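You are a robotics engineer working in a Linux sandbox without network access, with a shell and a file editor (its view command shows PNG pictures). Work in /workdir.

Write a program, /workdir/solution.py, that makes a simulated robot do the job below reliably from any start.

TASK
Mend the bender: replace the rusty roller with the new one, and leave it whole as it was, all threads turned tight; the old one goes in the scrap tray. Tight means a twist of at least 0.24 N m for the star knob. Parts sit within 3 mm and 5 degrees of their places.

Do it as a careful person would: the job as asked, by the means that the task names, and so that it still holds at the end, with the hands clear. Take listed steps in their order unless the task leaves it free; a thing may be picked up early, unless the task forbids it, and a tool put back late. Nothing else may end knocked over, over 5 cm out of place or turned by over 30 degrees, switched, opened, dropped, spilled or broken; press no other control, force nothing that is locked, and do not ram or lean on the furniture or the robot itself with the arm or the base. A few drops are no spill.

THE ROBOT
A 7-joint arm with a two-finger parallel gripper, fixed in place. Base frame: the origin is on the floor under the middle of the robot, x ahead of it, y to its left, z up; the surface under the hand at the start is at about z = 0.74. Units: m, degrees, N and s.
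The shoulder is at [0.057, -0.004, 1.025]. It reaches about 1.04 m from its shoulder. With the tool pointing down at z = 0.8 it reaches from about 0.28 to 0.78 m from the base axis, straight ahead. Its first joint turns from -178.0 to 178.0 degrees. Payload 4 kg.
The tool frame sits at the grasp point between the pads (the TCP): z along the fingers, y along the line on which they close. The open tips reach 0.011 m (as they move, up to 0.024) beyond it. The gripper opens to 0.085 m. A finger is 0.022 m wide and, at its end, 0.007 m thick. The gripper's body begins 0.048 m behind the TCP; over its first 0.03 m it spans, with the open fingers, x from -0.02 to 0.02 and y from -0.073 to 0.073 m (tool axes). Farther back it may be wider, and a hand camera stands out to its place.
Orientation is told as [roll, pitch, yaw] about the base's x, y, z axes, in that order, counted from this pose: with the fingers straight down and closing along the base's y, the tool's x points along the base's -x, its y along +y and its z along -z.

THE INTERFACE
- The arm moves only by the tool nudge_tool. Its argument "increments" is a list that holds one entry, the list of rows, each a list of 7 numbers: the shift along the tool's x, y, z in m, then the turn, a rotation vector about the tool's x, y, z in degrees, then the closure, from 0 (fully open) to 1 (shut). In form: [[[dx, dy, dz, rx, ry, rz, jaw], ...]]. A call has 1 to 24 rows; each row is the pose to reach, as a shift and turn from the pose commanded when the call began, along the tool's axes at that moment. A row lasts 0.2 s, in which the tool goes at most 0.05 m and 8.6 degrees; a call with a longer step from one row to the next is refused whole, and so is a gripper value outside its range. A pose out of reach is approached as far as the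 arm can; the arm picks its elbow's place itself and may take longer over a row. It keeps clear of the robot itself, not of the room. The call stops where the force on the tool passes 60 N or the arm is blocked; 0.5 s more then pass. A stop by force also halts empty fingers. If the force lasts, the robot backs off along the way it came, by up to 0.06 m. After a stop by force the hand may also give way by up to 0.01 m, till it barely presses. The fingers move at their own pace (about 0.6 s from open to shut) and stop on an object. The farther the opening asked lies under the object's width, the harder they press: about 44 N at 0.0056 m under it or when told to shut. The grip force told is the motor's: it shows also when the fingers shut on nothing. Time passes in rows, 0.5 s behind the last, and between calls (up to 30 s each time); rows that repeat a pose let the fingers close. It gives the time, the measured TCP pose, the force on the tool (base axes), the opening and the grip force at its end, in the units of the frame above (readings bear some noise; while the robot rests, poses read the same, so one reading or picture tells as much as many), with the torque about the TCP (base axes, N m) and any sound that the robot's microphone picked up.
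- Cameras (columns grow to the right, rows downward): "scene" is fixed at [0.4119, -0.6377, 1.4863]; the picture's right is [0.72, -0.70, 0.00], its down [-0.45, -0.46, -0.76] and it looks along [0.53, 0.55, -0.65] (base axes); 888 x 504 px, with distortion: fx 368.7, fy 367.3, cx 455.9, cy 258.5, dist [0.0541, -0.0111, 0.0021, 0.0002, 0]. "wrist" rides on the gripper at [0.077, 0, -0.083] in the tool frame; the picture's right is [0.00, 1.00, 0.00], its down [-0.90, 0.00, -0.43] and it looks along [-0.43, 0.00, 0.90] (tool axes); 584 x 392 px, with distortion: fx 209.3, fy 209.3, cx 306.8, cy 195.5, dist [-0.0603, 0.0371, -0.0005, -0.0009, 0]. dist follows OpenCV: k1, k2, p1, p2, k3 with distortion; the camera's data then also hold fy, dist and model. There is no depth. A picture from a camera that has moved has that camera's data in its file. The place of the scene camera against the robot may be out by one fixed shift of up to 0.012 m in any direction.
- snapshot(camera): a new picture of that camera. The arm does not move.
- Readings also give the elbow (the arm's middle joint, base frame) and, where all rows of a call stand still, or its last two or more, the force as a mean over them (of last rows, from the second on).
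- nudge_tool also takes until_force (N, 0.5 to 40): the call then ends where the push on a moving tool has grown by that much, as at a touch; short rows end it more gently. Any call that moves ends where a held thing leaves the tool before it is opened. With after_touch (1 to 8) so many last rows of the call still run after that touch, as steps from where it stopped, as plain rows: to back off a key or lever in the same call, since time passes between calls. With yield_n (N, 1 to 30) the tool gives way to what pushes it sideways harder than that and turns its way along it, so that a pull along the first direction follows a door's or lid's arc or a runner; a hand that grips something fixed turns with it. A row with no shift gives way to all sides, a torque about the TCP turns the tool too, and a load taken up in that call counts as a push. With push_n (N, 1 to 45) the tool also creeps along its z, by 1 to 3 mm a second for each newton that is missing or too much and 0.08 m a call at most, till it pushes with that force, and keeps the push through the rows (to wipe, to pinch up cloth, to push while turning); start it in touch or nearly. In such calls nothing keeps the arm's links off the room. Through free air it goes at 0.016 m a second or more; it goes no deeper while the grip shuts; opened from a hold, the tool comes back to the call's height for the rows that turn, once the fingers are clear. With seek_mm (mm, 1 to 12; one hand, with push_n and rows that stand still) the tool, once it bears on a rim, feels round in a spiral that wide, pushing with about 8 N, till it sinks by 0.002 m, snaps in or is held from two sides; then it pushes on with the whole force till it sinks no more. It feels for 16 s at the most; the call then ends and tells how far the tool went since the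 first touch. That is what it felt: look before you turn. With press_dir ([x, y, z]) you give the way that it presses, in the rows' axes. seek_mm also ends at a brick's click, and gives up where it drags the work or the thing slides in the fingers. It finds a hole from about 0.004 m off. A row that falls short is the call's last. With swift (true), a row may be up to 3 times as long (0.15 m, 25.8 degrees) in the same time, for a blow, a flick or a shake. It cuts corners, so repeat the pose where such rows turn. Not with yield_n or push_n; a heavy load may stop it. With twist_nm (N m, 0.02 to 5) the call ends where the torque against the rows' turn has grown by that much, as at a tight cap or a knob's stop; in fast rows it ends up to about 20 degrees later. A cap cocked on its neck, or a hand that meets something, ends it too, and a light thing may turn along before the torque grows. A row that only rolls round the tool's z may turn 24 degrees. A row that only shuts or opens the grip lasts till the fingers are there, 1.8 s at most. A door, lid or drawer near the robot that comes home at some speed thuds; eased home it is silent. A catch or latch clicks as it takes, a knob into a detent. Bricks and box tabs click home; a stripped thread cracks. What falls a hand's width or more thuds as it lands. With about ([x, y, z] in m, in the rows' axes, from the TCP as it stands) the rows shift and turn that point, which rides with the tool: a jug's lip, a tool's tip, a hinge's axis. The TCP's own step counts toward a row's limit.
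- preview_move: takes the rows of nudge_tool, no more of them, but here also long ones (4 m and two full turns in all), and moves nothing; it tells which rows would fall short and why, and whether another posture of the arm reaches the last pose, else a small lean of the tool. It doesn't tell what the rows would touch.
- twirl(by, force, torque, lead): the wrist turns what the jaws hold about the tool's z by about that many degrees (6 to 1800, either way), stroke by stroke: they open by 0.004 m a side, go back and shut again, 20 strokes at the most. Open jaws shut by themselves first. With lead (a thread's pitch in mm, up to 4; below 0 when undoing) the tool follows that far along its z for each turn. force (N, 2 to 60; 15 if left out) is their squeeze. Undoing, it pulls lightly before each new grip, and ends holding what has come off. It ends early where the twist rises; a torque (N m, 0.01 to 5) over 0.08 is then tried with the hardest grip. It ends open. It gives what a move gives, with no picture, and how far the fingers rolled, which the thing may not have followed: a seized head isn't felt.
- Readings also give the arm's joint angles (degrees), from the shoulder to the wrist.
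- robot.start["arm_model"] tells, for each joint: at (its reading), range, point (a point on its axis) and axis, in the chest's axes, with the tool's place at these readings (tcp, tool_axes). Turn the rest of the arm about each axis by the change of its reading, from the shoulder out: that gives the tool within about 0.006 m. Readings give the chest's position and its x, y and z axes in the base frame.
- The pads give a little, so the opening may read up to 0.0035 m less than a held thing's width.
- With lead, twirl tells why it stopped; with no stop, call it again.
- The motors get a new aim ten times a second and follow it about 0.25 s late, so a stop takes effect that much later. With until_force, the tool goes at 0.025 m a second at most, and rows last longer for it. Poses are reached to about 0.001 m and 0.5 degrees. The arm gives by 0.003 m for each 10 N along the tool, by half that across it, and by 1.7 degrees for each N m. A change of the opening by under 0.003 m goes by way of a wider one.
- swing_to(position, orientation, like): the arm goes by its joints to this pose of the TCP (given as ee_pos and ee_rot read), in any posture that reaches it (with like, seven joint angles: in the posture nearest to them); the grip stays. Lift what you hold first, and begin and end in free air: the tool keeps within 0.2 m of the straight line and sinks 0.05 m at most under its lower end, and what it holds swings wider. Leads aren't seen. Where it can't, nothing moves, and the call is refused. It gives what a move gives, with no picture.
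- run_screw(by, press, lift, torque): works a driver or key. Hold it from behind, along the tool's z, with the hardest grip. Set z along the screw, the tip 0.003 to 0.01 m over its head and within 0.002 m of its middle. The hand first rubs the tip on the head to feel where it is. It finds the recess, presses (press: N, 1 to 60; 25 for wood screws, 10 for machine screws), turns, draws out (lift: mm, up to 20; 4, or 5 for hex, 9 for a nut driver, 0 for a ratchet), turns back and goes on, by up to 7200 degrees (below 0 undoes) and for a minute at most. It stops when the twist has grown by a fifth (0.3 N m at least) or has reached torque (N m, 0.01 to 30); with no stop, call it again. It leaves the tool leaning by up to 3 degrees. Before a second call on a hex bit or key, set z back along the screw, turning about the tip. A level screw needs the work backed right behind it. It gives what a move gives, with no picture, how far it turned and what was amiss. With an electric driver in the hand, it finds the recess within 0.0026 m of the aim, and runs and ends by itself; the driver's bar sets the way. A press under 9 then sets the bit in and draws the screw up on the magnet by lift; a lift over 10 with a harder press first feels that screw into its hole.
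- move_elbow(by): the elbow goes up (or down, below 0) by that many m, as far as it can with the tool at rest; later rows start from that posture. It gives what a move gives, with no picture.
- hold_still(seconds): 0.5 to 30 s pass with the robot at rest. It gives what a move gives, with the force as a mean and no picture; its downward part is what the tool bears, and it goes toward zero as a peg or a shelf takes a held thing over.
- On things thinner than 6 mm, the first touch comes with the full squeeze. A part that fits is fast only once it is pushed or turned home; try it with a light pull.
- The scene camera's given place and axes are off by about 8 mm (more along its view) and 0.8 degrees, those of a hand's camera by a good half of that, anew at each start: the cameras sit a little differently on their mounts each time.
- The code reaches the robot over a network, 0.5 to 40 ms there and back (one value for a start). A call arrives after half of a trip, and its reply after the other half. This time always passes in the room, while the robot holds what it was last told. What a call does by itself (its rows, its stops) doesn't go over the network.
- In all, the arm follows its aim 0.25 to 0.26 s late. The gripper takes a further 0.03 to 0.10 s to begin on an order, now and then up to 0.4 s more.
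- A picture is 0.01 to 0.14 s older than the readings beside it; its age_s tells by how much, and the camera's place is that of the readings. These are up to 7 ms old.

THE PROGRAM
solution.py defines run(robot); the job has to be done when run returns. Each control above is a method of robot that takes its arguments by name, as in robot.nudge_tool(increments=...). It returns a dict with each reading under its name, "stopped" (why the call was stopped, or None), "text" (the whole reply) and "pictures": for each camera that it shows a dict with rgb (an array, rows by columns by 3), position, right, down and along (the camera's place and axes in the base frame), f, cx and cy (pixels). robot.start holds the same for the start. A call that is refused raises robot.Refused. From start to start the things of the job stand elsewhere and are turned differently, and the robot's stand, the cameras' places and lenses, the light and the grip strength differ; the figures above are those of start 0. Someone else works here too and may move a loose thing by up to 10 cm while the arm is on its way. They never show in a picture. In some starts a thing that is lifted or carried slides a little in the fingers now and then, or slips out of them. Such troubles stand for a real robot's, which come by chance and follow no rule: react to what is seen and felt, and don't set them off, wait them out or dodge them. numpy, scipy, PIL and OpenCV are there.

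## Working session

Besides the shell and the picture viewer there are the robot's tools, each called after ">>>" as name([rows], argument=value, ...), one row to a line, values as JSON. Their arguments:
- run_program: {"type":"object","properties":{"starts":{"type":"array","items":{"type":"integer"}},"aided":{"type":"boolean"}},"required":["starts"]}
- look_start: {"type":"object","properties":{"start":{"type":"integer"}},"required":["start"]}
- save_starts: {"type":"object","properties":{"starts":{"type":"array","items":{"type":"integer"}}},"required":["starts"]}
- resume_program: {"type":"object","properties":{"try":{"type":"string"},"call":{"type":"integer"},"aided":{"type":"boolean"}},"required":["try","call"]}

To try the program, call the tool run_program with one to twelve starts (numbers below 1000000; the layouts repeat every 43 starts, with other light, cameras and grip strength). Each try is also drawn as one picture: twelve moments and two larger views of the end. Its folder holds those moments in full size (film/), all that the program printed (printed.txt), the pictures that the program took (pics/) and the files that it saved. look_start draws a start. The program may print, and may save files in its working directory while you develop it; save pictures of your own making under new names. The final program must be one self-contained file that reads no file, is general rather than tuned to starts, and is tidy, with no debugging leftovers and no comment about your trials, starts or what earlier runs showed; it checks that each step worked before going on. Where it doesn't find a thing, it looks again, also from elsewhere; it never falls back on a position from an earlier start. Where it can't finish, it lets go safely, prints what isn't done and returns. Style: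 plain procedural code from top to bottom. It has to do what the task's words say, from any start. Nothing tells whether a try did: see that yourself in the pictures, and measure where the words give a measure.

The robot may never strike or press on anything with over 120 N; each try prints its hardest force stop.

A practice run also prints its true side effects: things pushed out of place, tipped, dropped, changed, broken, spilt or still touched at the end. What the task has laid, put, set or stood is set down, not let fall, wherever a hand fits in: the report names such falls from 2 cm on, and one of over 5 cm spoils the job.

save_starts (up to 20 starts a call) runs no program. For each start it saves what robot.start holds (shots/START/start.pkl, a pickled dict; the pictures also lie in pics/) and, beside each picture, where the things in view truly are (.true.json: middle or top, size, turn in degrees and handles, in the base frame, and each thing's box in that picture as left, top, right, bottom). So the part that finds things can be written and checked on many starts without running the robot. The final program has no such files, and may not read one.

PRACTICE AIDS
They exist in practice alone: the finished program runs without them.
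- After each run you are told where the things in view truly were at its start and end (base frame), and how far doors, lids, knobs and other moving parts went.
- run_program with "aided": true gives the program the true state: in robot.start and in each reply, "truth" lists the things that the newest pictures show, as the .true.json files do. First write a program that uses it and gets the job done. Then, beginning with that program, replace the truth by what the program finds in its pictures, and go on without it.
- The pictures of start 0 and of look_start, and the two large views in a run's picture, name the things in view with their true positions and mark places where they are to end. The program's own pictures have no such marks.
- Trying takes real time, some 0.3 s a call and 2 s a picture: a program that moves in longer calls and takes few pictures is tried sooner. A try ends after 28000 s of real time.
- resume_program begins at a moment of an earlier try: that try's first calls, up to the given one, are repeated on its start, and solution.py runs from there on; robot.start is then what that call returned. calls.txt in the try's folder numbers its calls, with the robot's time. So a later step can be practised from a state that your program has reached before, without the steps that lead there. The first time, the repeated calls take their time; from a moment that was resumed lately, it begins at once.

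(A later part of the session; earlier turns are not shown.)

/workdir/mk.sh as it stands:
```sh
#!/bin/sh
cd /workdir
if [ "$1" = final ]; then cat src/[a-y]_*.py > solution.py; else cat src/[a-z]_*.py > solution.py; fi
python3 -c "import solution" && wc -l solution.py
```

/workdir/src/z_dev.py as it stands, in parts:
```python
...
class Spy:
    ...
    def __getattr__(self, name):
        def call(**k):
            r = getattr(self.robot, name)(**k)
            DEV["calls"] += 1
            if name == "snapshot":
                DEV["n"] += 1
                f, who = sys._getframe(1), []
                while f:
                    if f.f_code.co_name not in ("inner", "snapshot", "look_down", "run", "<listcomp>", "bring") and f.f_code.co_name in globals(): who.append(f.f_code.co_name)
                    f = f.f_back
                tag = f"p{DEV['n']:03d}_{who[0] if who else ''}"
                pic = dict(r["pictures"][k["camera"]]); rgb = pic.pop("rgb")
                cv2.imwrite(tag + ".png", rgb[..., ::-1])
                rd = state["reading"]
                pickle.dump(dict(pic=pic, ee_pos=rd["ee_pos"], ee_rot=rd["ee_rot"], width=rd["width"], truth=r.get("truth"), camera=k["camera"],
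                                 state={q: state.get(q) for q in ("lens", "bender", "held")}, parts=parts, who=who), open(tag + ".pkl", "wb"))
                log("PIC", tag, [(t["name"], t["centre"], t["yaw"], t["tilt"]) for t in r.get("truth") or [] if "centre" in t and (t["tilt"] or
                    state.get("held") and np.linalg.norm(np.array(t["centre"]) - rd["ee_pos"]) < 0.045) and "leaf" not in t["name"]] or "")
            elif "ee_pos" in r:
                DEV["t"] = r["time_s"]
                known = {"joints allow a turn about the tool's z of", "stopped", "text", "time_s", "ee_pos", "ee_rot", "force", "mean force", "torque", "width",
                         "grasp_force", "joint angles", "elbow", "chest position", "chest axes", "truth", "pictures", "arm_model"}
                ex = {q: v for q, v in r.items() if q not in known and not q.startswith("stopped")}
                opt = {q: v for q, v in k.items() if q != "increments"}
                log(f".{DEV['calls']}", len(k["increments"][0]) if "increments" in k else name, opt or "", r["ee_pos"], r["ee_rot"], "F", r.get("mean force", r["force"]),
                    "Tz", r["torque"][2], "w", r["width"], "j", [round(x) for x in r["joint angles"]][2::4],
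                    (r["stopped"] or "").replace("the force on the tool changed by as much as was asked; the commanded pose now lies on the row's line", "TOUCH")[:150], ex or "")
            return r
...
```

```bash
cd /workdir && cat src/f_task.py
```

```text
# ---------------------------------------------------------------- taking hold and setting down

def column(centre, radius, top):
    """Points (x, y, top) around a round obstacle."""
    a = np.linspace(0, 2 * np.pi, 16, endpoint=False)
    return np.column_stack([centre[0] + radius * np.cos(a), centre[1] + radius * np.sin(a), np.full(16, top)])


def obstacles(name):
    """Points (x, y, top) on the bender and on all loose things but the named one."""
    points = [column(from_bender(CRANK_HUB), 0.028, TABLE + 0.055),
              column(from_bender(CRANK_HANDLE), 0.014, TABLE + 0.195)]
    points += [column(spot, 0.014, TABLE + 0.125) for spot in from_bender(np.linspace(CRANK_HUB, CRANK_HANDLE, 8))]
    for v in (-POST_V, POST_V):
        if not (parts[name]["mounted"] and parts[name]["post"] in (v, 0.0)):
            points += [column(from_bender([0.0, v]), 0.026, TABLE + 0.055),
                       column(from_bender([0.0, v]), 0.018, TABLE + 0.1)]
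    plate = rectangle(PLATE_U, PLATE_V, PLATE_TOP + 0.002, (30, 24))
    points.append(np.column_stack([from_bender(plate[:, :2]), plate[:, 2]]))
    for other, part in parts.items():
        if other != name and part["pose"] is not None and not part["mounted"]:
            shape, pose = KINDS[part["kind"]], part["pose"]
            grid = level_grid(pose[:2], 0.1, 0.004)
            edge = grid[np.abs(outside(shape, grid - pose[:2], pose[3])) < 0.002]
            points.append(np.column_stack([edge, np.full(len(edge), pose[2] + shape["height"])]))
    return np.vstack(points)


def clearance(points, position, axes, opening):
    """Least distance between the open hand and the obstacles."""
    x, y, z = ((points - position) @ axes).T
    fingers = [(-0.011, 0.011, opening / 2 + 0.009, -0.024), (-0.018, 0.018, opening / 2 + 0.028, 0.018)]
    return min(np.linalg.norm(np.maximum([np.maximum(near - x, x - far), np.abs(y) - half, height + z], 0),
                              axis=0).min() for near, far, half, height in fingers + HAND)


def plan_grip(name, pose, wish=None):
    """Place of the TCP, yaw and lean to hold a part in this pose, in reach and clear of other things."""
    kind = parts[name]["kind"]
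    shape, middle = KINDS[kind], middle_yaw(pose)
    wish = work_yaw(pose) if wish is None else wish
    first, period = {"knob": (pose[3], 36), "bar": (pose[3] - 90, 180)}.get(kind, (wish, 10))
    points, best = obstacles(name), (np.inf, None)
    for yaw in nearest(first, middle, period) + period * np.arange(-16, 17):
        level = tool_axes(yaw, np.zeros(3))
        bite = np.array([*pose[:2], pose[2] + shape["grip"] - 0.012]) - (kind == "bar") * BAR_GRIP * level[:, 0]
        outwards = yaw + 180.0 * (abs(yaw - middle) < 90)
        lean = lean_to_reach(np.array([*bite[:2], max(bite[2] + 0.1, CARRY)]), outwards)
        if abs(yaw - middle) < 155 and lean is not None:
            axes = tool_axes(yaw, lean)
            point = bite - 0.012 * axes[:, 2]
            room = clearance(points, point, axes, shape["opening"])
            cost = 100 * max(0.008 - room, 0.0) / 0.008 + 2 * np.linalg.norm(lean) + abs(yaw - wish) / 30
            if cost < best[0]:
                best = (cost, (point, yaw, lean))
    if best[1] is None:
        raise RuntimeError(f"the {name} is out of reach")
    return best[1]


def holds(name):
    """Whether the fingers are shut on the part; if they have lost it, note where."""
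    if state["reading"]["stopped"]:
        set_jaw(state["jaw"], rest=1)
    if abs(state["reading"]["width"] - KINDS[parts[name]["kind"]]["width"]) < 0.0045:
        return True
    if state["held"]:
        position, axes = tool_pose()
        parts[name]["pose"][:2] = (position + axes @ state["held"]["place"])[:2]
        state["held"] = None
    return False


def close_on(name):
    """Shut the fingers on a part, and note how it sits in them."""
    set_jaw(1.0)
    if not holds(name):
        return False
    position, axes = tool_pose()
    place = axes.T @ (parts[name]["pose"][:3] - position) * [1.0, 0.0, 1.0]
    state["held"] = {"name": name, "place": place, "up": axes.T @ UP * [1.0, 0.0, 1.0]}
    return True


def let_go(name):
    """Open the fingers a little and rise clear."""
    set_jaw(jaw_for(KINDS[parts[name]["kind"]]["opening"]))
    state["held"] = None
    position = state["aim"][0]
    for _ in range(3):
        if position[2] > CARRY or glide([*position[:2], CARRY], step=0.015):
            break


def lift(name):
    """Lift the part in the hand to the height of carrying; True if it came along."""
    position = state["aim"][0]
    if parts[name]["mounted"]:
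        clear = position + UP * (STUD_TOP + 0.012 - (position + state["aim"][1] @ state["held"]["place"])[2])
        for _ in range(3):
            if lower(clear, force=15.0) or not holds(name):
                break
            relax()
        else:
            return False
    return holds(name) and (move(np.array([*position[:2], CARRY])) or True) and holds(name)


def pick_loose(name):
    """Find a loose part and shut the fingers on it."""
    part = parts[name]
    shape = KINDS[part["kind"]]
    state["jaw"] = jaw_for(shape["opening"])
    above = locate(name)
    point, yaw, lean = plan_grip(name, part["pose"])
    if not travel(point + 0.065 * UP, yaw, lean):
        return False
    pose, share = fit_thing([above, snapshot()], part["kind"], part["pose"])
    if share < 0.5:
        return False
    pose[2] = ground(pose) if abs(pose[2] - ground(pose)) < 0.004 else pose[2]
    part["pose"] = pose
    point, yaw, lean = plan_grip(name, pose, yaw)
    return move(point + 0.035 * UP, yaw, lean, rest=2) and lower(point) and close_on(name)


def pick_mounted(name):
    """Shut the fingers on a part that sits on its post."""
    part = parts[name]
    state["jaw"] = jaw_for(KINDS[part["kind"]]["opening"])
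    point, yaw, lean = plan_grip(name, part["pose"])
    return travel(np.array([*point[:2], CARRY]), yaw, lean) and lower(point) and close_on(name)


def still_mounted(name):
    """After a part has left the fingers near its post: whether it has dropped back on it."""
    part = parts[name]
    guess = seat_of(name) + (part["kind"] == "knob") * KNOB_LEAD_IN * np.eye(6)[2]
    found = examine(name, guess, at_base=True)
    part["mounted"] = found is not None
    if found:
        part["pose"] = np.array([*guess[:3], found[0][3] if part["kind"] == "knob" else guess[3], 0.0, 0.0])
    return part["mounted"]


def bring(name, deliver):
    """Take a part up and deliver it; whenever it slips or does not go, find it and begin again."""
    part = parts[name]
    for _ in range(8):
        gripped = state["held"] or (pick_mounted(name) if part["mounted"] else pick_loose(name))
        if gripped and lift(name):
            part["mounted"] = False
            if deliver(name) or (state["held"] and park(name) and deliver is park):
                return
        elif state["held"]:
            lower(state["aim"][0] - 0.1 * UP)
        let_go(name)
        if part["mounted"] or abs(to_bender(part["pose"][:2]) - [0.0, part["post"]]).max() < 0.02:
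            still_mounted(name)
    raise RuntimeError(f"the {name} could not be moved to its place")


def carrying_pose(spot, height, yaw):
    """Place of the TCP and lean that stand the held part upright at a spot."""
    up = state["held"]["up"]
    lean = np.degrees(np.arctan2(up[0], -up[2])) * turn(yaw)[:, 1]
    return np.array([*spot[:2], height]) - tool_axes(yaw, lean) @ state["held"]["place"], lean


def set_down(name, point, yaw, lean):
    """Carry the held part over a point and lower it till it stands; True if it does so there."""
    if not (travel(np.array([*point[:2], CARRY]), yaw, lean) and holds(name)):
        return holds(name) and False
    if lower(point + 0.012 * UP):
        lower(point - 0.008 * UP, force=3.0, step=0.002)
    if not holds(name):
        return False
    position, axes = tool_pose()
    if not state["reading"]["stopped"] and position[2] < point[2] - 0.007 or position[2] > point[2] + 0.016:
        move(np.array([*point[:2], CARRY]))
        return holds(name) and False
    pose = parts[name]["pose"]
    pose[:2] = (position + axes @ state["held"]["place"])[:2]
    pose[2:] = [ground(pose), yaw + 90.0 * (parts[name]["kind"] == "bar"), 0.0, 0.0]
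    let_go(name)
    return True


def free_spot(name, blocked):
    """The spot in front of the bender, with room around it, that is nearest to the part's post."""
    part = parts[name]
    wish = {"knob": (-0.12, 2.6 * part["post"]), "bar": (-0.13, 0.0)}.get(part["kind"], (-0.2, part["post"]))
    spots = np.array([(u, v) for u in np.arange(-0.21, -0.105, 0.01) for v in np.arange(-0.3, 0.31, 0.01)])
    points = to_bender(np.vstack([obstacles(name)[:, :2], *blocked]))
    room = outside(KINDS[part["kind"]], points[None] - spots[:, None], 0.0).min(1)
    cost = np.linalg.norm(spots - wish, axis=1) + 20 * np.maximum(0.045 - room, 0.0)
    return from_bender(spots[cost.argmin()])


def park(name):
    """Stand the held part on a free spot of the bench."""
    shape, blocked = KINDS[parts[name]["kind"]], []
    for _ in range(5):
        spot = free_spot(name, blocked)
        yaw = work_yaw(spot)
        point, lean = carrying_pose(from_bender(to_bender(spot) + [0.1, 0.02]), TABLE, yaw)
        point[:2] = from_bender(to_bender(spot) + [0.1, -0.055])
        if not (travel(np.array([*point[:2], CARRY]), yaw, lean) and holds(name)):
            return holds(name) and False
        grid = level_grid(spot, 0.14, 0.003)
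        things = cv2.erode(likeness(snapshot(), grid, TABLE + 0.005, "any")[0], np.ones((3, 3))) > 0.7
        things &= to_bender(grid)[..., 0] < to_bender(spot)[0] + 0.05
        if not (things & (outside(shape, grid - spot, state["bender"][2]) < 0.025)).any():
            point, lean = carrying_pose(spot, TABLE, yaw)
            if set_down(name, point, yaw, lean):
                return True
            if not state["held"]:
                return False
            blocked.append(spot[None])
        blocked.append(grid[things])
    raise RuntimeError(f"there is no free place to put the {name} down")


def find_tray(name):
    """Look for the tray while the rusty roller is in the hand; False if that has slipped out."""
    tray = parts["tray"]
    last = from_bender([0.0, -0.3]) if tray["pose"] is None else tray["pose"][:2]
    front = from_bender(to_bender(last) + [-0.1, 0.03])
    yaw = work_yaw(front)
    for view in [look_down(front, CARRY + 0.02, yaw), None]:
        for view in [view] if view is not None else search_views(front):
            if not holds(name):
                return False
            found = spot_things(view, "tray", view["tool"][0], 0.45)
            if found and found[0][0] > 0.7:
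                tray["pose"] = found[0][1]
                return True
    raise RuntimeError("the scrap tray was not found")


def scrap(name):
    """Stand the held part in the scrap tray, and see that it is there."""
    if not find_tray(name):
        return False
    spot = parts["tray"]["pose"][:2]
    lean = lean_to_reach(np.array([*spot, CARRY]))
    if lean is None:
        raise RuntimeError("the scrap tray is out of reach")
    yaw = work_yaw(spot)
    point = np.array([*spot, ground(spot) + 0.026 * np.sin(np.radians(np.linalg.norm(lean)))])
    if not set_down(name, point - tool_axes(yaw, lean) @ state["held"]["place"], yaw, lean):
        return False
    view = look_down(spot, CARRY + 0.05)
    trays = spot_things(view, "tray", spot, 0.15)
    if trays:
        parts["tray"]["pose"] = trays[0][1]
    return any(in_tray(pose, 0.015) for _, pose in spot_things(view, "rusty", spot, 0.1, ground(spot)))


# ---------------------------------------------------------------- on the posts

def slide_on(name):
    """Lower the held part over its post till it rests; True if it is down and let go."""
    part = parts[name]
    kind, seat = part["kind"], seat_of(name)
    if abs(state["held"]["up"][0]) > 0.15:
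        return False
    seat[2] += KNOB_LEAD_IN * (kind == "knob")
    part["mounted"] = True
    yaw = plan_grip(name, seat)[1]
    part["mounted"] = False
    point, lean = carrying_pose(seat, seat[2], yaw)
    over = point + UP * (STUD_TOP + 0.012 - seat[2])
    if not (travel(np.array([*point[:2], CARRY]), yaw, lean) and holds(name)):
        return holds(name) and False
    snapshot()
    move(over)
    seeks = 0
    while holds(name):
        before = tool_pose()[0][2]
        lower(state["aim"][0] * [1, 1, 0] + UP * (point[2] - 0.004), force=5.0, step=0.003)
        height = tool_pose()[0][2]
        if not holds(name):
            break
        if height < point[2] + 0.004:
            relax()
            part["pose"], part["mounted"] = seat + np.eye(6)[3] * (kind == "knob") * (yaw - seat[3]), True
            let_go(name)
            return True
        if height > before - 0.002:
            if seeks == 3:
                relax()
                lower(state["aim"][0] * [1, 1, 0] + UP * over[2], force=15.0)
                move(np.array([*point[:2], CARRY]))
                return holds(name) and False
            seeks += 1
            nudge([[0.0] * 6 + [1.0]] * 3, push_n=9.0, seek_mm=4.0)
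            relax()
    return False


def is_home(name):
    """Whether two views show a part at its seat in the bender."""
    seat, kind = seat_of(name), parts[name]["kind"]
    along = turn(seat[3])[:2, 1]
    views = [look_down(seat[:2] + k * along) for k in (0.06, -0.01)]
    found = spot_things(views[1], kind, seat, 0.01, seat[2])
    guess = np.array([*seat[:3], found[0][1][3] if found and kind == "knob" else seat[3], 0.0, 0.0])
    pose, share = fit_thing(views, kind, guess)
    parts[name]["pose"][3] = pose[3]
    return share > 0.4 and np.linalg.norm(pose[:3] - seat[:3]) < 0.003


def mount(name):
    """Put the held part in its place in the bender."""
    if not slide_on(name):
        return False
    is_home(name)
    return True


def rolls(by, start=0.0, rise=0.0, jaw=1.0):
    """Rows that roll the tool in steps of 24 degrees; above 0 is clockwise from above."""
    return [[0.0, 0.0, -rise, 0.0, 0.0, start + 24.0 * k * np.sign(by), jaw] for k in range(1, abs(by) // 24 + 1)]


def straddle(name, yaw_wish):
    """Bring the open fingers down around a knob on its stud, two of its lobes facing them."""
    pose = parts[name]["pose"]
    state["jaw"] = jaw_for(KINDS["knob"]["opening"])
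    point = pose[:3] + KINDS["knob"]["grip"] * UP
    yaw = nearest(pose[3], middle_yaw(pose) + yaw_wish, 36)
    if not (travel(np.array([*pose[:2], CARRY]), yaw, np.zeros(3)) and lower(point)):
        raise RuntimeError(f"something is in the way at the {name}")


def unscrew(name):
    """Turn a knob off its stud, stroke by stroke; it ends in the hand."""
    is_home(name)
    straddle(name, -108)
    wide, rise = state["jaw"], PITCH * 216 / 360
    for _ in range(20):
        if not close_on(name):
            raise RuntimeError(f"the fingers did not get hold of the {name}")
        nudge(rolls(-216))
        nudge([[0.0, 0.0, -rise, 0.0, 0.0, 0.0, 1.0]])
        height = tool_pose()[0][2]
        parts[name]["pose"][2] = height - KINDS["knob"]["grip"]
        nudge([[0.0, 0.0, -0.005, 0.0, 0.0, 0.0, 1.0]] * 3)
        if tool_pose()[0][2] > height + 0.003 and state["reading"]["force"][2] > -3.0 and holds(name):
            return
        state["held"] = None
        back = [0.0, 0.0, state["aim"][0][2] - min(height, state["aim"][0][2] - 0.005), 0.0, 0.0, 0.0]
        nudge([back + [1.0], back + [wide]] + rolls(216, rise=-back[2], jaw=wide))
    raise RuntimeError(f"the {name} does not come off")


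def screw_down(name):
    """Turn a knob that sits on its stud till it meets the bar; True if the twist rose."""
    straddle(name, 108)
    wide, start = state["jaw"], state["aim"]
    lowest = KINDS["knob"]["seat"] + KINDS["knob"]["grip"] - 0.0005
    for _ in range(18):
        set_jaw(1.0)
        if not holds(name):
            return False
        sink = min(PITCH * 216 / 360, max(state["aim"][0][2] - lowest, 0.0))
        nudge([[0.0, 0.0, sink, 0.0, 0.0, 0.0, 1.0]])
        if not nudge(rolls(216), twist_nm=0.15):
            return True
        nudge([[0.0] * 6 + [wide]] + rolls(-216, jaw=wide))
    return False


def tighten(name):
    """Turn a knob on slowly till it takes the twist that makes it tight."""
    wide = jaw_for(KINDS["knob"]["opening"])
    for _ in range(6):
        set_jaw(wide)
        yaw = attitude()[0]
        glide(np.array([*seat_of(name)[:2], state["aim"][0][2]]), nearest(yaw, middle_yaw(state["aim"][0]), 72),
              np.zeros(3), rest=2)
        free = state["reading"]["torque"][2]
        set_jaw(1.0)
        for _ in range(30):
            twist = state["reading"]["torque"][2] - free
            if twist > TIGHT and holds(name):
                set_jaw(wide)
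                return True
            angle = 2.0 if twist > 0.12 else 5.0
            nudge([[0.0] * 5 + [angle, 1.0]] * 2)
    return False


def fasten(name):
    """Put a knob on its stud and screw it tight."""
    bring(name, slide_on)
    tight = screw_down(name) and tighten(name)
    let_go(name)
    is_home(name)
    if not tight:
        raise RuntimeError(f"the {name} is not tight")


# ---------------------------------------------------------------- the job

def run(robot):
    """Take the bender apart as far as its rusty roller, and build it up again with the new one."""
    try:
        begin(robot)
        take_stock(survey_bender())
        for knob in ("first knob", "second knob"):
            unscrew(knob)
            bring(knob, park)
        bring("bar", park)
        bring("collar", park)
        bring("rusty roller", scrap)
        for name in ("new roller", "collar", "bar"):
            bring(name, mount)
        for knob in ("first knob", "second knob"):
            fasten(knob)
        state["jaw"] = 0.0
        travel(np.array([*from_bender([-0.15, 0.0]), OVER_CRANK]))
        print("The bender is mended.")
    except (RuntimeError, robot.Refused) as trouble:
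        print("Not finished:", trouble)
```

```bash
cd /workdir && cat dv.py grid.py && sed -i 's/t\["yaw"\], t\["tilt"\])/t.get("yaw"), t.get("tilt"))/; s/(t\["tilt"\] or/(t.get("tilt") or/' src/z_dev.py && ./mk.sh && python3 - <<'E'
import json,glob
print(open(glob.glob('shots/1/pics/*wrist*.true.json')[0]).read()[:2500])
E
```

```text
import pickle,json,glob,time,sys
import numpy as np
np.set_printoptions(precision=4,suppress=True,linewidth=220)
def src(*names):
    g={}
    exec(compile(''.join(open(f).read() for f in sorted(glob.glob('/workdir/src/[a-y]_*.py')) if not names or f.split('/')[-1][0] in names),'src','exec'),g)
    return g
def load(f): return pickle.load(open(f,'rb'))
def tr(truth,name): return [t for t in truth if t['name']==name]
def bframe(truth):
    b=tr(truth,'bridge bar')[0]; return np.array([*b['centre'][:2],b['yaw']+90])

from scipy.spatial.transform import Rotation as Rot
def toolof(d): return np.array(d['ee_pos'],float),Rot.from_euler('xyz',d['ee_rot'],degrees=True).as_matrix()@np.diag([-1.,1,-1])
import sys,cv2,numpy as np
out,cols,sc=sys.argv[1],int(sys.argv[2]),float(sys.argv[3])
ims=[]
for f in sys.argv[4:]:
    im=cv2.resize(cv2.imread(f),None,fx=sc,fy=sc,interpolation=cv2.INTER_CUBIC if sc>1 else cv2.INTER_AREA)
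    cv2.putText(im,'/'.join(f.split('/')[-3:]),(4,14),0,0.45,(0,255,0),1)
    ims.append(im)
H=max(i.shape[0] for i in ims);W=max(i.shape[1] for i in ims)
ims=[cv2.copyMakeBorder(i,0,H-i.shape[0],0,W-i.shape[1],0) for i in ims]
while len(ims)%cols: ims.append(ims[0]*0)
cv2.imwrite(out,np.vstack([np.hstack(ims[i:i+cols]) for i in range(0,len(ims),cols)]))
1174 solution.py
{"time_s": 0.0, "things": [{"name": "roller", "centre": [0.638, 0.083, 0.776], "size": [0.052, 0.052, 0.032], "yaw": -90.0, "tilt": 0, "foot_top_z": [0.76, 0.792], "box": [182, 221, 214, 247]}, {"name": "brass collar", "centre": [0.638, 0.083, 0.799], "size": [0.03, 0.03, 0.014], "yaw": -90.0, "tilt": 0, "foot_top_z": [0.792, 0.806], "box": [187, 235, 201, 239]}, {"name": "roller", "centre": [0.44, 0.086, 0.756], "size": [0.052, 0.052, 0.032], "yaw": 116.0, "tilt": 0, "foot_top_z": [0.74, 0.772], "box": [164, 123, 202, 155]}, {"name": "brass collar", "centre": [0.638, -0.033, 0.799], "size": [0.03, 0.03, 0.014], "yaw": -90.0, "tilt": 0, "foot_top_z": [0.792, 0.806], "box": [130, 234, 146, 238]}, {"name": "bridge bar", "centre": [0.638, 0.025, 0.811], "size": [0.164, 0.03, 0.008], "yaw": -90.0, "tilt": 0, "foot_top_z": [0.807, 0.815], "box": [117, 238, 203, 253]}, {"name": "star knob", "centre": [0.638, 0.083, 0.827], "size": [0.036, 0.034, 0.024], "yaw": -90.0, "tilt": 0, "foot_top_z": [0.815, 0.839], "box": [173, 244, 195, 262]}, {"name": "star knob", "centre": [0.638, -0.033, 0.827], "size": [0.036, 0.034, 0.024], "yaw": -90.0, "tilt": 0, "foot_top_z": [0.815, 0.839], "box": [111, 242, 137, 261]}, {"name": "rusty roller", "centre": [0.638, -0.033, 0.776], "size": [0.052, 0.052, 0.032], "yaw": -90.0, "tilt": 0, "foot_top_z": [0.76, 0.792], "box": [128, 220, 163, 239]}, {"name": "scrap tray", "top": [0.648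, -0.305, 0.744], "size": [0.144, 0.114], "yaw": -90.0}, {"name": "bender crank", "centre": [0.719, 0.054, 0.823], "handles": [[0.762, 0.122, 0.895]], "moves": "turns", "axis": [0.0, 0.0, 1.0], "pivot": [0.7, 0.025, 0.74], "now": 0.0, "shut_open": [0.0, 360.0], "box": [146, 253, 220, 351]}]}
```

>>> run_program(starts=[44,46,55,61], aided=true)

```text
start 44: the program ran to its end; ended at 407 s after 211 calls; force stops 0; side effects: rr worn is still touched; picture: runs/017_start44/film.png
truly, at the start (base frame, m): roller middle [0.638, 0.083, 0.776], turned -90.0 degrees; brass collar middle [0.638, 0.083, 0.799], turned -90.0 degrees; roller middle [0.44, 0.086, 0.756], turned 116.0 degrees; brass collar middle [0.638, -0.033, 0.799], turned -90.0 degrees; bridge bar middle [0.638, 0.025, 0.811], turned -90.0 degrees; star knob middle [0.638, 0.083, 0.827], turned -90.0 degrees; star knob middle [0.638, -0.033, 0.827], turned -90.0 degrees; rusty roller middle [0.638, -0.033, 0.776], turned -90.0 degrees; scrap tray top [0.648, -0.305, 0.744], turned -90.0 degrees; scrap tray middle [0.648, -0.305, 0.757], turned -90.0 degrees
truly, at the end (base frame, m): roller middle [0.638, 0.083, 0.776], turned -90.0 degrees; brass collar middle [0.638, 0.083, 0.799], turned -90.0 degrees; roller middle [0.44, 0.086, 0.756], turned 116.0 degrees; brass collar middle [0.438, -0.035, 0.747], turned -90.0 degrees; bridge bar middle [0.529, 0.025, 0.744], turned -90.0 degrees; star knob middle [0.518, 0.175, 0.752], turned -106.0 degrees; star knob middle [0.518, -0.126, 0.752], turned -107.0 degrees; rusty roller middle [0.873, 0.238, 1.0], turned -176.0 degrees; scrap tray top [0.648, -0.305, 0.744], turned -90.0 degrees; bender crank middle [0.719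, 0.054, 0.823], turned to 0.0 degrees (shut 0.0, open 360.0); bender leaflet middle [0.97, -0.144, 0.873], turned -88.0 degrees
truly, parts that move: bender crank turns from 0 (shut) to 360 (open) degrees: 0 at the start, 0 to 0 on the way, 0 at the end
Not finished: the scrap tray is out of reach

start 46: the program ran to its end; ended at 848 s after 485 calls; force stops 0; side effects: none; picture: runs/017_start46/film.png
truly, at the start (base frame, m): roller middle [0.638, 0.133, 0.776], turned -90.0 degrees; brass collar middle [0.638, 0.133, 0.799], turned -90.0 degrees; roller middle [0.628, 0.269, 0.756], turned 177.0 degrees; brass collar middle [0.638, 0.017, 0.799], turned -90.0 degrees; bridge bar middle [0.638, 0.075, 0.811], turned -90.0 degrees; star knob middle [0.638, 0.133, 0.827], turned -90.0 degrees; star knob middle [0.638, 0.017, 0.827], turned -90.0 degrees; rusty roller middle [0.638, 0.017, 0.776], turned -90.0 degrees; scrap tray top [0.648, -0.255, 0.744], turned -90.0 degrees
truly, at the end (base frame, m): roller middle [0.638, 0.133, 0.776], turned -90.0 degrees; brass collar middle [0.638, 0.133, 0.799], turned -90.0 degrees; roller middle [0.638, 0.017, 0.776], turned 177.0 degrees; brass collar middle [0.638, 0.017, 0.799], turned -90.0 degrees; bridge bar middle [0.639, 0.074, 0.811], turned -90.0 degrees; star knob middle [0.638, 0.133, 0.827], turned -116.0 degrees; star knob middle [0.638, 0.017, 0.827], turned -121.0 degrees; rusty roller middle [0.649, -0.252, 0.76], turned -100.0 degrees; scrap tray top [0.648, -0.255, 0.744], turned -90.0 degrees; bender crank middle [0.719, 0.104, 0.823], turned to 0.0 degrees (shut 0.0, open 360.0); scrap tray middle [0.648, -0.255, 0.757], turned -90.0 degrees
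truly, parts that move: bender crank turns from 0 (shut) to 360 (open) degrees: 0 at the start, 0 to 0 on the way, 0 at the end
The bender is mended.

start 55: the program ran to its end; ended at 420 s after 216 calls; force stops 0; side effects: rr worn is still touched; picture: runs/017_start55/film.png
truly, at the start (base frame, m): roller middle [0.638, -0.017, 0.776], turned -90.0 degrees; brass collar middle [0.638, -0.017, 0.799], turned -90.0 degrees; roller middle [0.461, -0.064, 0.756], turned 57.0 degrees; brass collar middle [0.638, -0.133, 0.799], turned -90.0 degrees; bridge bar middle [0.638, -0.075, 0.811], turned -90.0 degrees; star knob middle [0.638, -0.017, 0.827], turned -90.0 degrees; star knob middle [0.638, -0.133, 0.827], turned -90.0 degrees; rusty roller middle [0.638, -0.133, 0.776], turned -90.0 degrees; scrap tray top [0.648, -0.405, 0.744], turned -90.0 degrees
truly, at the end (base frame, m): roller middle [0.638, -0.017, 0.776], turned -90.0 degrees; brass collar middle [0.638, -0.017, 0.799], turned -90.0 degrees; roller middle [0.461, -0.064, 0.756], turned 57.0 degrees; brass collar middle [0.518, -0.135, 0.747], turned -90.0 degrees; bridge bar middle [0.437, -0.215, 0.744], turned -90.0 degrees; star knob middle [0.517, 0.074, 0.752], turned -106.0 degrees; star knob middle [0.518, -0.225, 0.752], turned -107.0 degrees; rusty roller middle [0.689, -0.103, 0.997], turned -100.0 degrees; scrap tray top [0.648, -0.405, 0.744], turned -90.0 degrees; bender crank middle [0.719, -0.046, 0.823], turned to 0.0 degrees (shut 0.0, open 360.0); bender leaflet middle [0.905, -0.351, 0.873], turned -89.0 degrees; scrap tray middle [0.648, -0.405, 0.757], turned -90.0 degrees
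truly, parts that move: bender crank turns from 0 (shut) to 360 (open) degrees: 0 at the start, 0 to 0 on the way, 0 at the end
Not finished: the scrap tray is out of reach

start 61: the program ran to its end; ended at 919 s after 517 calls; force stops 0; side effects: none; picture: runs/017_start61/film.png
truly, at the start (base frame, m): roller middle [0.688, 0.133, 0.776], turned -90.0 degrees; brass collar middle [0.688, 0.133, 0.799], turned -90.0 degrees; roller middle [0.737, 0.397, 0.756], turned -110.0 degrees; brass collar middle [0.688, 0.017, 0.799], turned -90.0 degrees; bridge bar middle [0.688, 0.075, 0.811], turned -90.0 degrees; star knob middle [0.688, 0.133, 0.827], turned -90.0 degrees; star knob middle [0.688, 0.017, 0.827], turned -90.0 degrees; rusty roller middle [0.688, 0.017, 0.776], turned -90.0 degrees; scrap tray top [0.698, -0.255, 0.744], turned -90.0 degrees; bender crank middle [0.769, 0.104, 0.823], turned to 0.0 degrees (shut 0.0, open 360.0)
truly, at the end (base frame, m): roller middle [0.688, 0.133, 0.776], turned -90.0 degrees; brass collar middle [0.688, 0.133, 0.799], turned -90.0 degrees; roller middle [0.688, 0.017, 0.776], turned -50.0 degrees; brass collar middle [0.688, 0.017, 0.799], turned -89.0 degrees; bridge bar middle [0.689, 0.075, 0.811], turned -90.0 degrees; star knob middle [0.688, 0.133, 0.827], turned -151.0 degrees; star knob middle [0.688, 0.017, 0.827], turned -151.0 degrees; rusty roller middle [0.697, -0.254, 0.76], turned -99.0 degrees; scrap tray top [0.698, -0.255, 0.744], turned -90.0 degrees; bender crank middle [0.769, 0.104, 0.823], turned to 0.0 degrees (shut 0.0, open 360.0); scrap tray middle [0.698, -0.255, 0.757], turned -90.0 degrees
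truly, parts that move: bender crank turns from 0 (shut) to 360 (open) degrees: 0 at the start, 0 to 0 on the way, 0 at the end
The bender is mended.
```

```bash
cd /workdir && ls runs/017_start44 | head -80 | tr '\n' ' '; grep -v '^[0-9]* *\.[0-9]' runs/017_start44/log.txt | cut -c1-220 | tail -62; echo; grep -v '^[0-9]* *\.[0-9]' runs/017_start55/log.txt | cut -c1-220 | tail -22
```

```text
calls.txt film film.png log.txt p001_rough_benders.pkl p001_rough_benders.png p002_rough_benders.pkl p002_rough_benders.png p003_survey_bender.pkl p003_survey_bender.png p004_survey_bender.pkl p004_survey_bender.png p005_survey_bender.pkl p005_survey_bender.png p006_survey_bender.pkl p006_survey_bender.png p007_survey_bender.pkl p007_survey_bender.png p008_survey_bender.pkl p008_survey_bender.png p009_survey_bender.pkl p009_survey_bender.png p010_is_home.pkl p010_is_home.png p011_is_home.pkl p011_is_home.png p012_park.pkl p012_park.png p013_is_home.pkl p013_is_home.png p014_is_home.pkl p014_is_home.png p015_park.pkl p015_park.png p016_park.pkl p016_park.png p017_park.pkl p017_park.png p018_find_tray.pkl p018_find_tray.png p019_search_views.pkl p019_search_views.png pics printed.txt solution.py 279   < close_on second knob = True
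289   < close_on second knob = True
299   < close_on second knob = True
304  < unscrew second knob = None
304  > bring second knob park
304   > lift second knob
307   < lift second knob = True
307   > park second knob
307    < free_spot second knob = [0.5179, 0.1748]
310    PIC p015_park [('star knob', [0.618, 0.119, 0.873], -106.0, 1)]
310    > set_down second knob [0.5179, 0.1747, 0.7686] -89.97 [0.0, 0.0, 0.0]
320     > let_go second knob
323     < let_go second knob = None
323    < set_down second knob = True
323   < park second knob = True
323  < bring second knob = None
323  > bring bar park
323   > pick_mounted bar
323    < plan_grip bar = [[0.638, -0.0081, 0.8325],-89.97,[-0.0, -0.0, 0.0]]
330    < close_on bar = True
330   < pick_mounted bar = True
330   > lift bar
334   < lift bar = True
334   > park bar
334    < free_spot bar = [0.528, 0.0248]
336    PIC p016_park [('bridge bar', [0.628, 0.002, 0.868], -90.0, 0)]
336    > set_down bar [0.528, -0.0076, 0.7657] -89.97 [-0.1, -0.0001, -0.0]
347     > let_go bar
350     < let_go bar = None
350    < set_down bar = True
350   < park bar = True
350  < bring bar = None
350  > bring collar park
350   > pick_mounted collar
350    < plan_grip collar = [[0.638, -0.0331, 0.819],-89.97,[0.0, 0.0, 0.0]]
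356    < close_on collar = True
356   < pick_mounted collar = True
356   > lift collar
360   < lift collar = True
360   > park collar
360    < free_spot collar = [0.438, -0.0352]
363    PIC p017_park [('brass collar', [0.538, -0.09, 0.869], -90.0, 0)]
363    > set_down collar [0.438, -0.0348, 0.7675] -89.97 [0.0, 0.0, 0.0]
374     > let_go collar
377     < let_go collar = None
377    < set_down collar = True
377   < park collar = True
377  < bring collar = None
377  > bring rusty roller scrap
377   > pick_mounted rusty roller
377    < plan_grip rusty roller = [[0.638, -0.0331, 0.788],-79.97,[0.0, 0.0, 0.0]]
386    < close_on rusty roller = True
386   < pick_mounted rusty roller = True
386   > lift rusty roller
391   < lift rusty roller = True
391   > scrap rusty roller
391    > find_tray rusty roller
400     PIC p018_find_tray [('rusty roller', [0.929, 0.138, 0.9], -96.0, 37)]
400     < spot_things tray = []
407     PIC p019_search_views [('rusty roller', [0.873, 0.238, 1.0], -176.0, 36)]
407     < spot_things tray = [[0.7327,[0.9865, 0.0078, 0.74, 4.0, 0.0, 0.0]],[0.4924,[0.8025, 0.6798, 0.74, 20.0, 0.0, 0.0]],[0.4251,[1.0465, -0.1442, 0.74, 56.0, 0.0, 0.0]]]
407    < find_tray rusty roller = True

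379     < let_go collar = None
379    < set_down collar = True
379   < park collar = True
379  < bring collar = None
379  > bring rusty roller scrap
379   > pick_mounted rusty roller
379    < plan_grip rusty roller = [[0.6379, -0.1331, 0.788],-79.97,[0.0, 0.0, 0.0]]
388    < close_on rusty roller = True
388   < pick_mounted rusty roller = True
388   > lift rusty roller
393   < lift rusty roller = True
393   > scrap rusty roller
393    > find_tray rusty roller
400     PIC p018_find_tray [('rusty roller', [0.925, 0.051, 0.9], -97.0, 35)]
400     < spot_things tray = []
407     PIC p019_search_views [('rusty roller', [0.878, 0.157, 1.001], 179.0, 34)]
407     < spot_things tray = [[0.5295,[0.8397, 0.6038, 0.74, 16.0, 0.0, 0.0]]]
413     PIC p020_search_views [('rusty roller', [0.668, 0.202, 0.999], -171.0, 2)]
413     < spot_things tray = [[0.4888,[0.6832, -0.1026, 0.74, 84.0, 0.0, 0.0]],[0.4222,[0.7032, -0.0226, 0.74, 176.0, 0.0, 0.0]],[0.4116,[0.4872, 0.5974, 0.74, 148.0, 0.0, 0.0]]]
420     PIC p021_search_views [('rusty roller', [0.689, -0.103, 0.997], -100.0, 1)]
420     < spot_things tray = [[0.7054,[1.1287, -0.1824, 0.74, 92.0, 0.0, 0.0]],[0.5597,[0.8527, -0.2144, 0.74, 68.0, 0.0, 0.0]],[0.5224,[1.1087, -0.1064, 0.74, 8.0, 0.0, 0.0]]]
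420    < find_tray rusty roller = True
```

View /workdir/runs/017_start46/film.png

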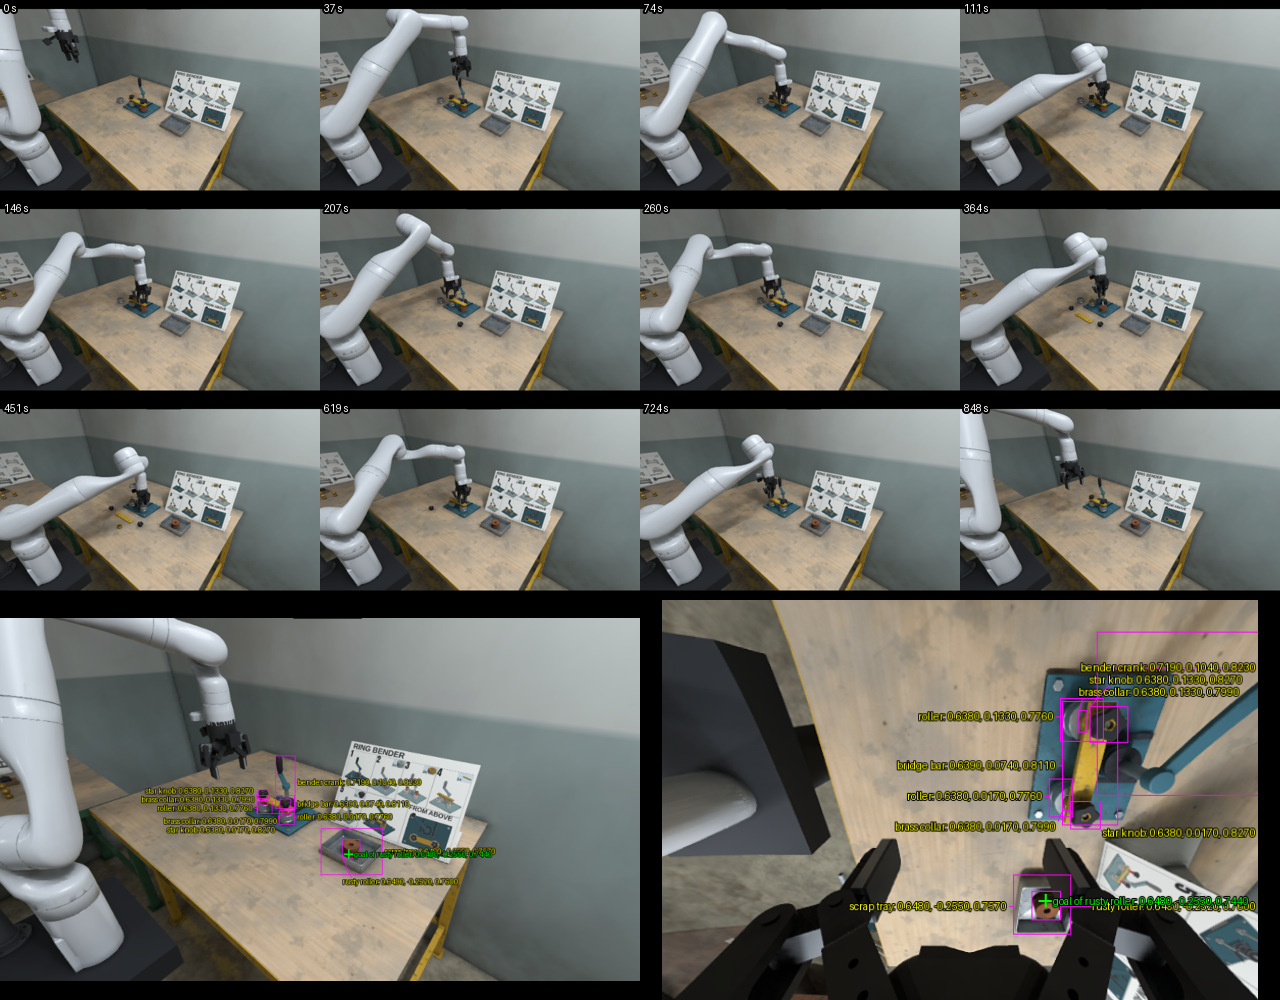

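```bash
cd /workdir && grep -v '^[0-9]* *\.[0-9]' runs/017_start44/log.txt | cut -c1-260 | head -36; python3 grid.py v/g.png 3 0.8 runs/017_start44/p00[3-9]*.png runs/017_start44/p018*.png runs/017_start44/p019*.png
```

```text
9  > survey_bender
9   PIC p001_rough_benders 
10   PIC p002_rough_benders 
10   < spot_bender = [0.3621,[0.636, 0.012, 0.0]]
21   PIC p003_survey_bender 
21   < spot_bender = [0.5029,[0.636, 0.028, 0.0]]
26   PIC p004_survey_bender 
30   PIC p005_survey_bender 
34   PIC p006_survey_bender 
38   PIC p007_survey_bender 
41   PIC p008_survey_bender 
44   PIC p009_survey_bender 
44   < calibrate = [[0.638, 0.0249, 0.032],[-0.0015, 0.0003, -0.0029, -0.0037, -0.0025, 0.0067],[0.9348, 0.5652, 0.8804, 0.9022, 0.8804, 0.8587, 0.5326]]
44  < survey_bender = [view,view,view,view,view,view]
44  > take_stock [view,view,view,view,view,view]
44   < spot_things roller = [[0.8991,[0.4421, 0.0844, 0.74, 0.0, 0.0, 0.0]],[0.5126,[0.8721, 0.0384, 0.74, 0.0, 0.0, 0.0]]]
44   < spot_things roller = [[0.9102,[0.4411, 0.0853, 0.74, 0.0, 0.0, 0.0]],[0.5174,[1.1631, 0.2573, 0.74, 0.0, 0.0, 0.0]],[0.5008,[0.8751, 0.0413, 0.74, 0.0, 0.0, 0.0]],[0.4384,[1.0871, 0.1293, 0.74, 0.0, 0.0, 0.0]]]
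44   < spot_things roller = [[0.6299,[0.6086, -0.2568, 0.74, 0.0, 0.0, 0.0]],[0.5167,[0.6186, -0.0788, 0.74, 0.0, 0.0, 0.0]],[0.4685,[0.6086, 0.6292, 0.74, 0.0, 0.0, 0.0]],[0.45,[0.6726, 0.0112, 0.74, 0.0, 0.0, 0.0]]]
44   < spot_things roller = [[0.4299,[0.6099, -0.2526, 0.74, 0.0, 0.0, 0.0]],[0.4288,[0.6859, -0.2526, 0.74, 0.0, 0.0, 0.0]]]
44   < spot_things tray = [[0.6401,[0.1281, 0.1404, 0.74, 92.0, 0.0, 0.0]],[0.4763,[0.1481, 0.0524, 0.74, 4.0, 0.0, 0.0]],[0.4497,[0.9241, -0.0756, 0.74, 88.0, 0.0, 0.0]],[0.4268,[0.9201, 0.0084, 0.74, 96.0, 0.0, 0.0]]]
44   < spot_things tray = [[0.849,[1.1131, 0.1993, 0.74, 176.0, 0.0, 0.0]],[0.6875,[0.9251, 0.0113, 0.74, 92.0, 0.0, 0.0]]]
44   < spot_things tray = [[0.5614,[0.5966, 0.6512, 0.74, 92.0, 0.0, 0.0]]]
44   < spot_things tray = [[0.8397,[0.6499, -0.3046, 0.74, 0.0, 0.0, 0.0]]]
44  < take_stock = None
44  > unscrew first knob
44   > is_home first knob
62    PIC p010_is_home 
64    PIC p011_is_home 
64    < spot_things knob = [[0.6687,[0.638, -0.0331, 0.815, 36.0, 0.0, 0.0]]]
64    < fit_thing knob = [[0.6378, -0.0328, 0.8149, 35.8162, 0.0609, 1.0704],0.65]
64   < is_home first knob = True
75   < close_on first knob = True
85   < close_on first knob = True
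96   < close_on first knob = True
106   < close_on first knob = True
116   < close_on first knob = True
```

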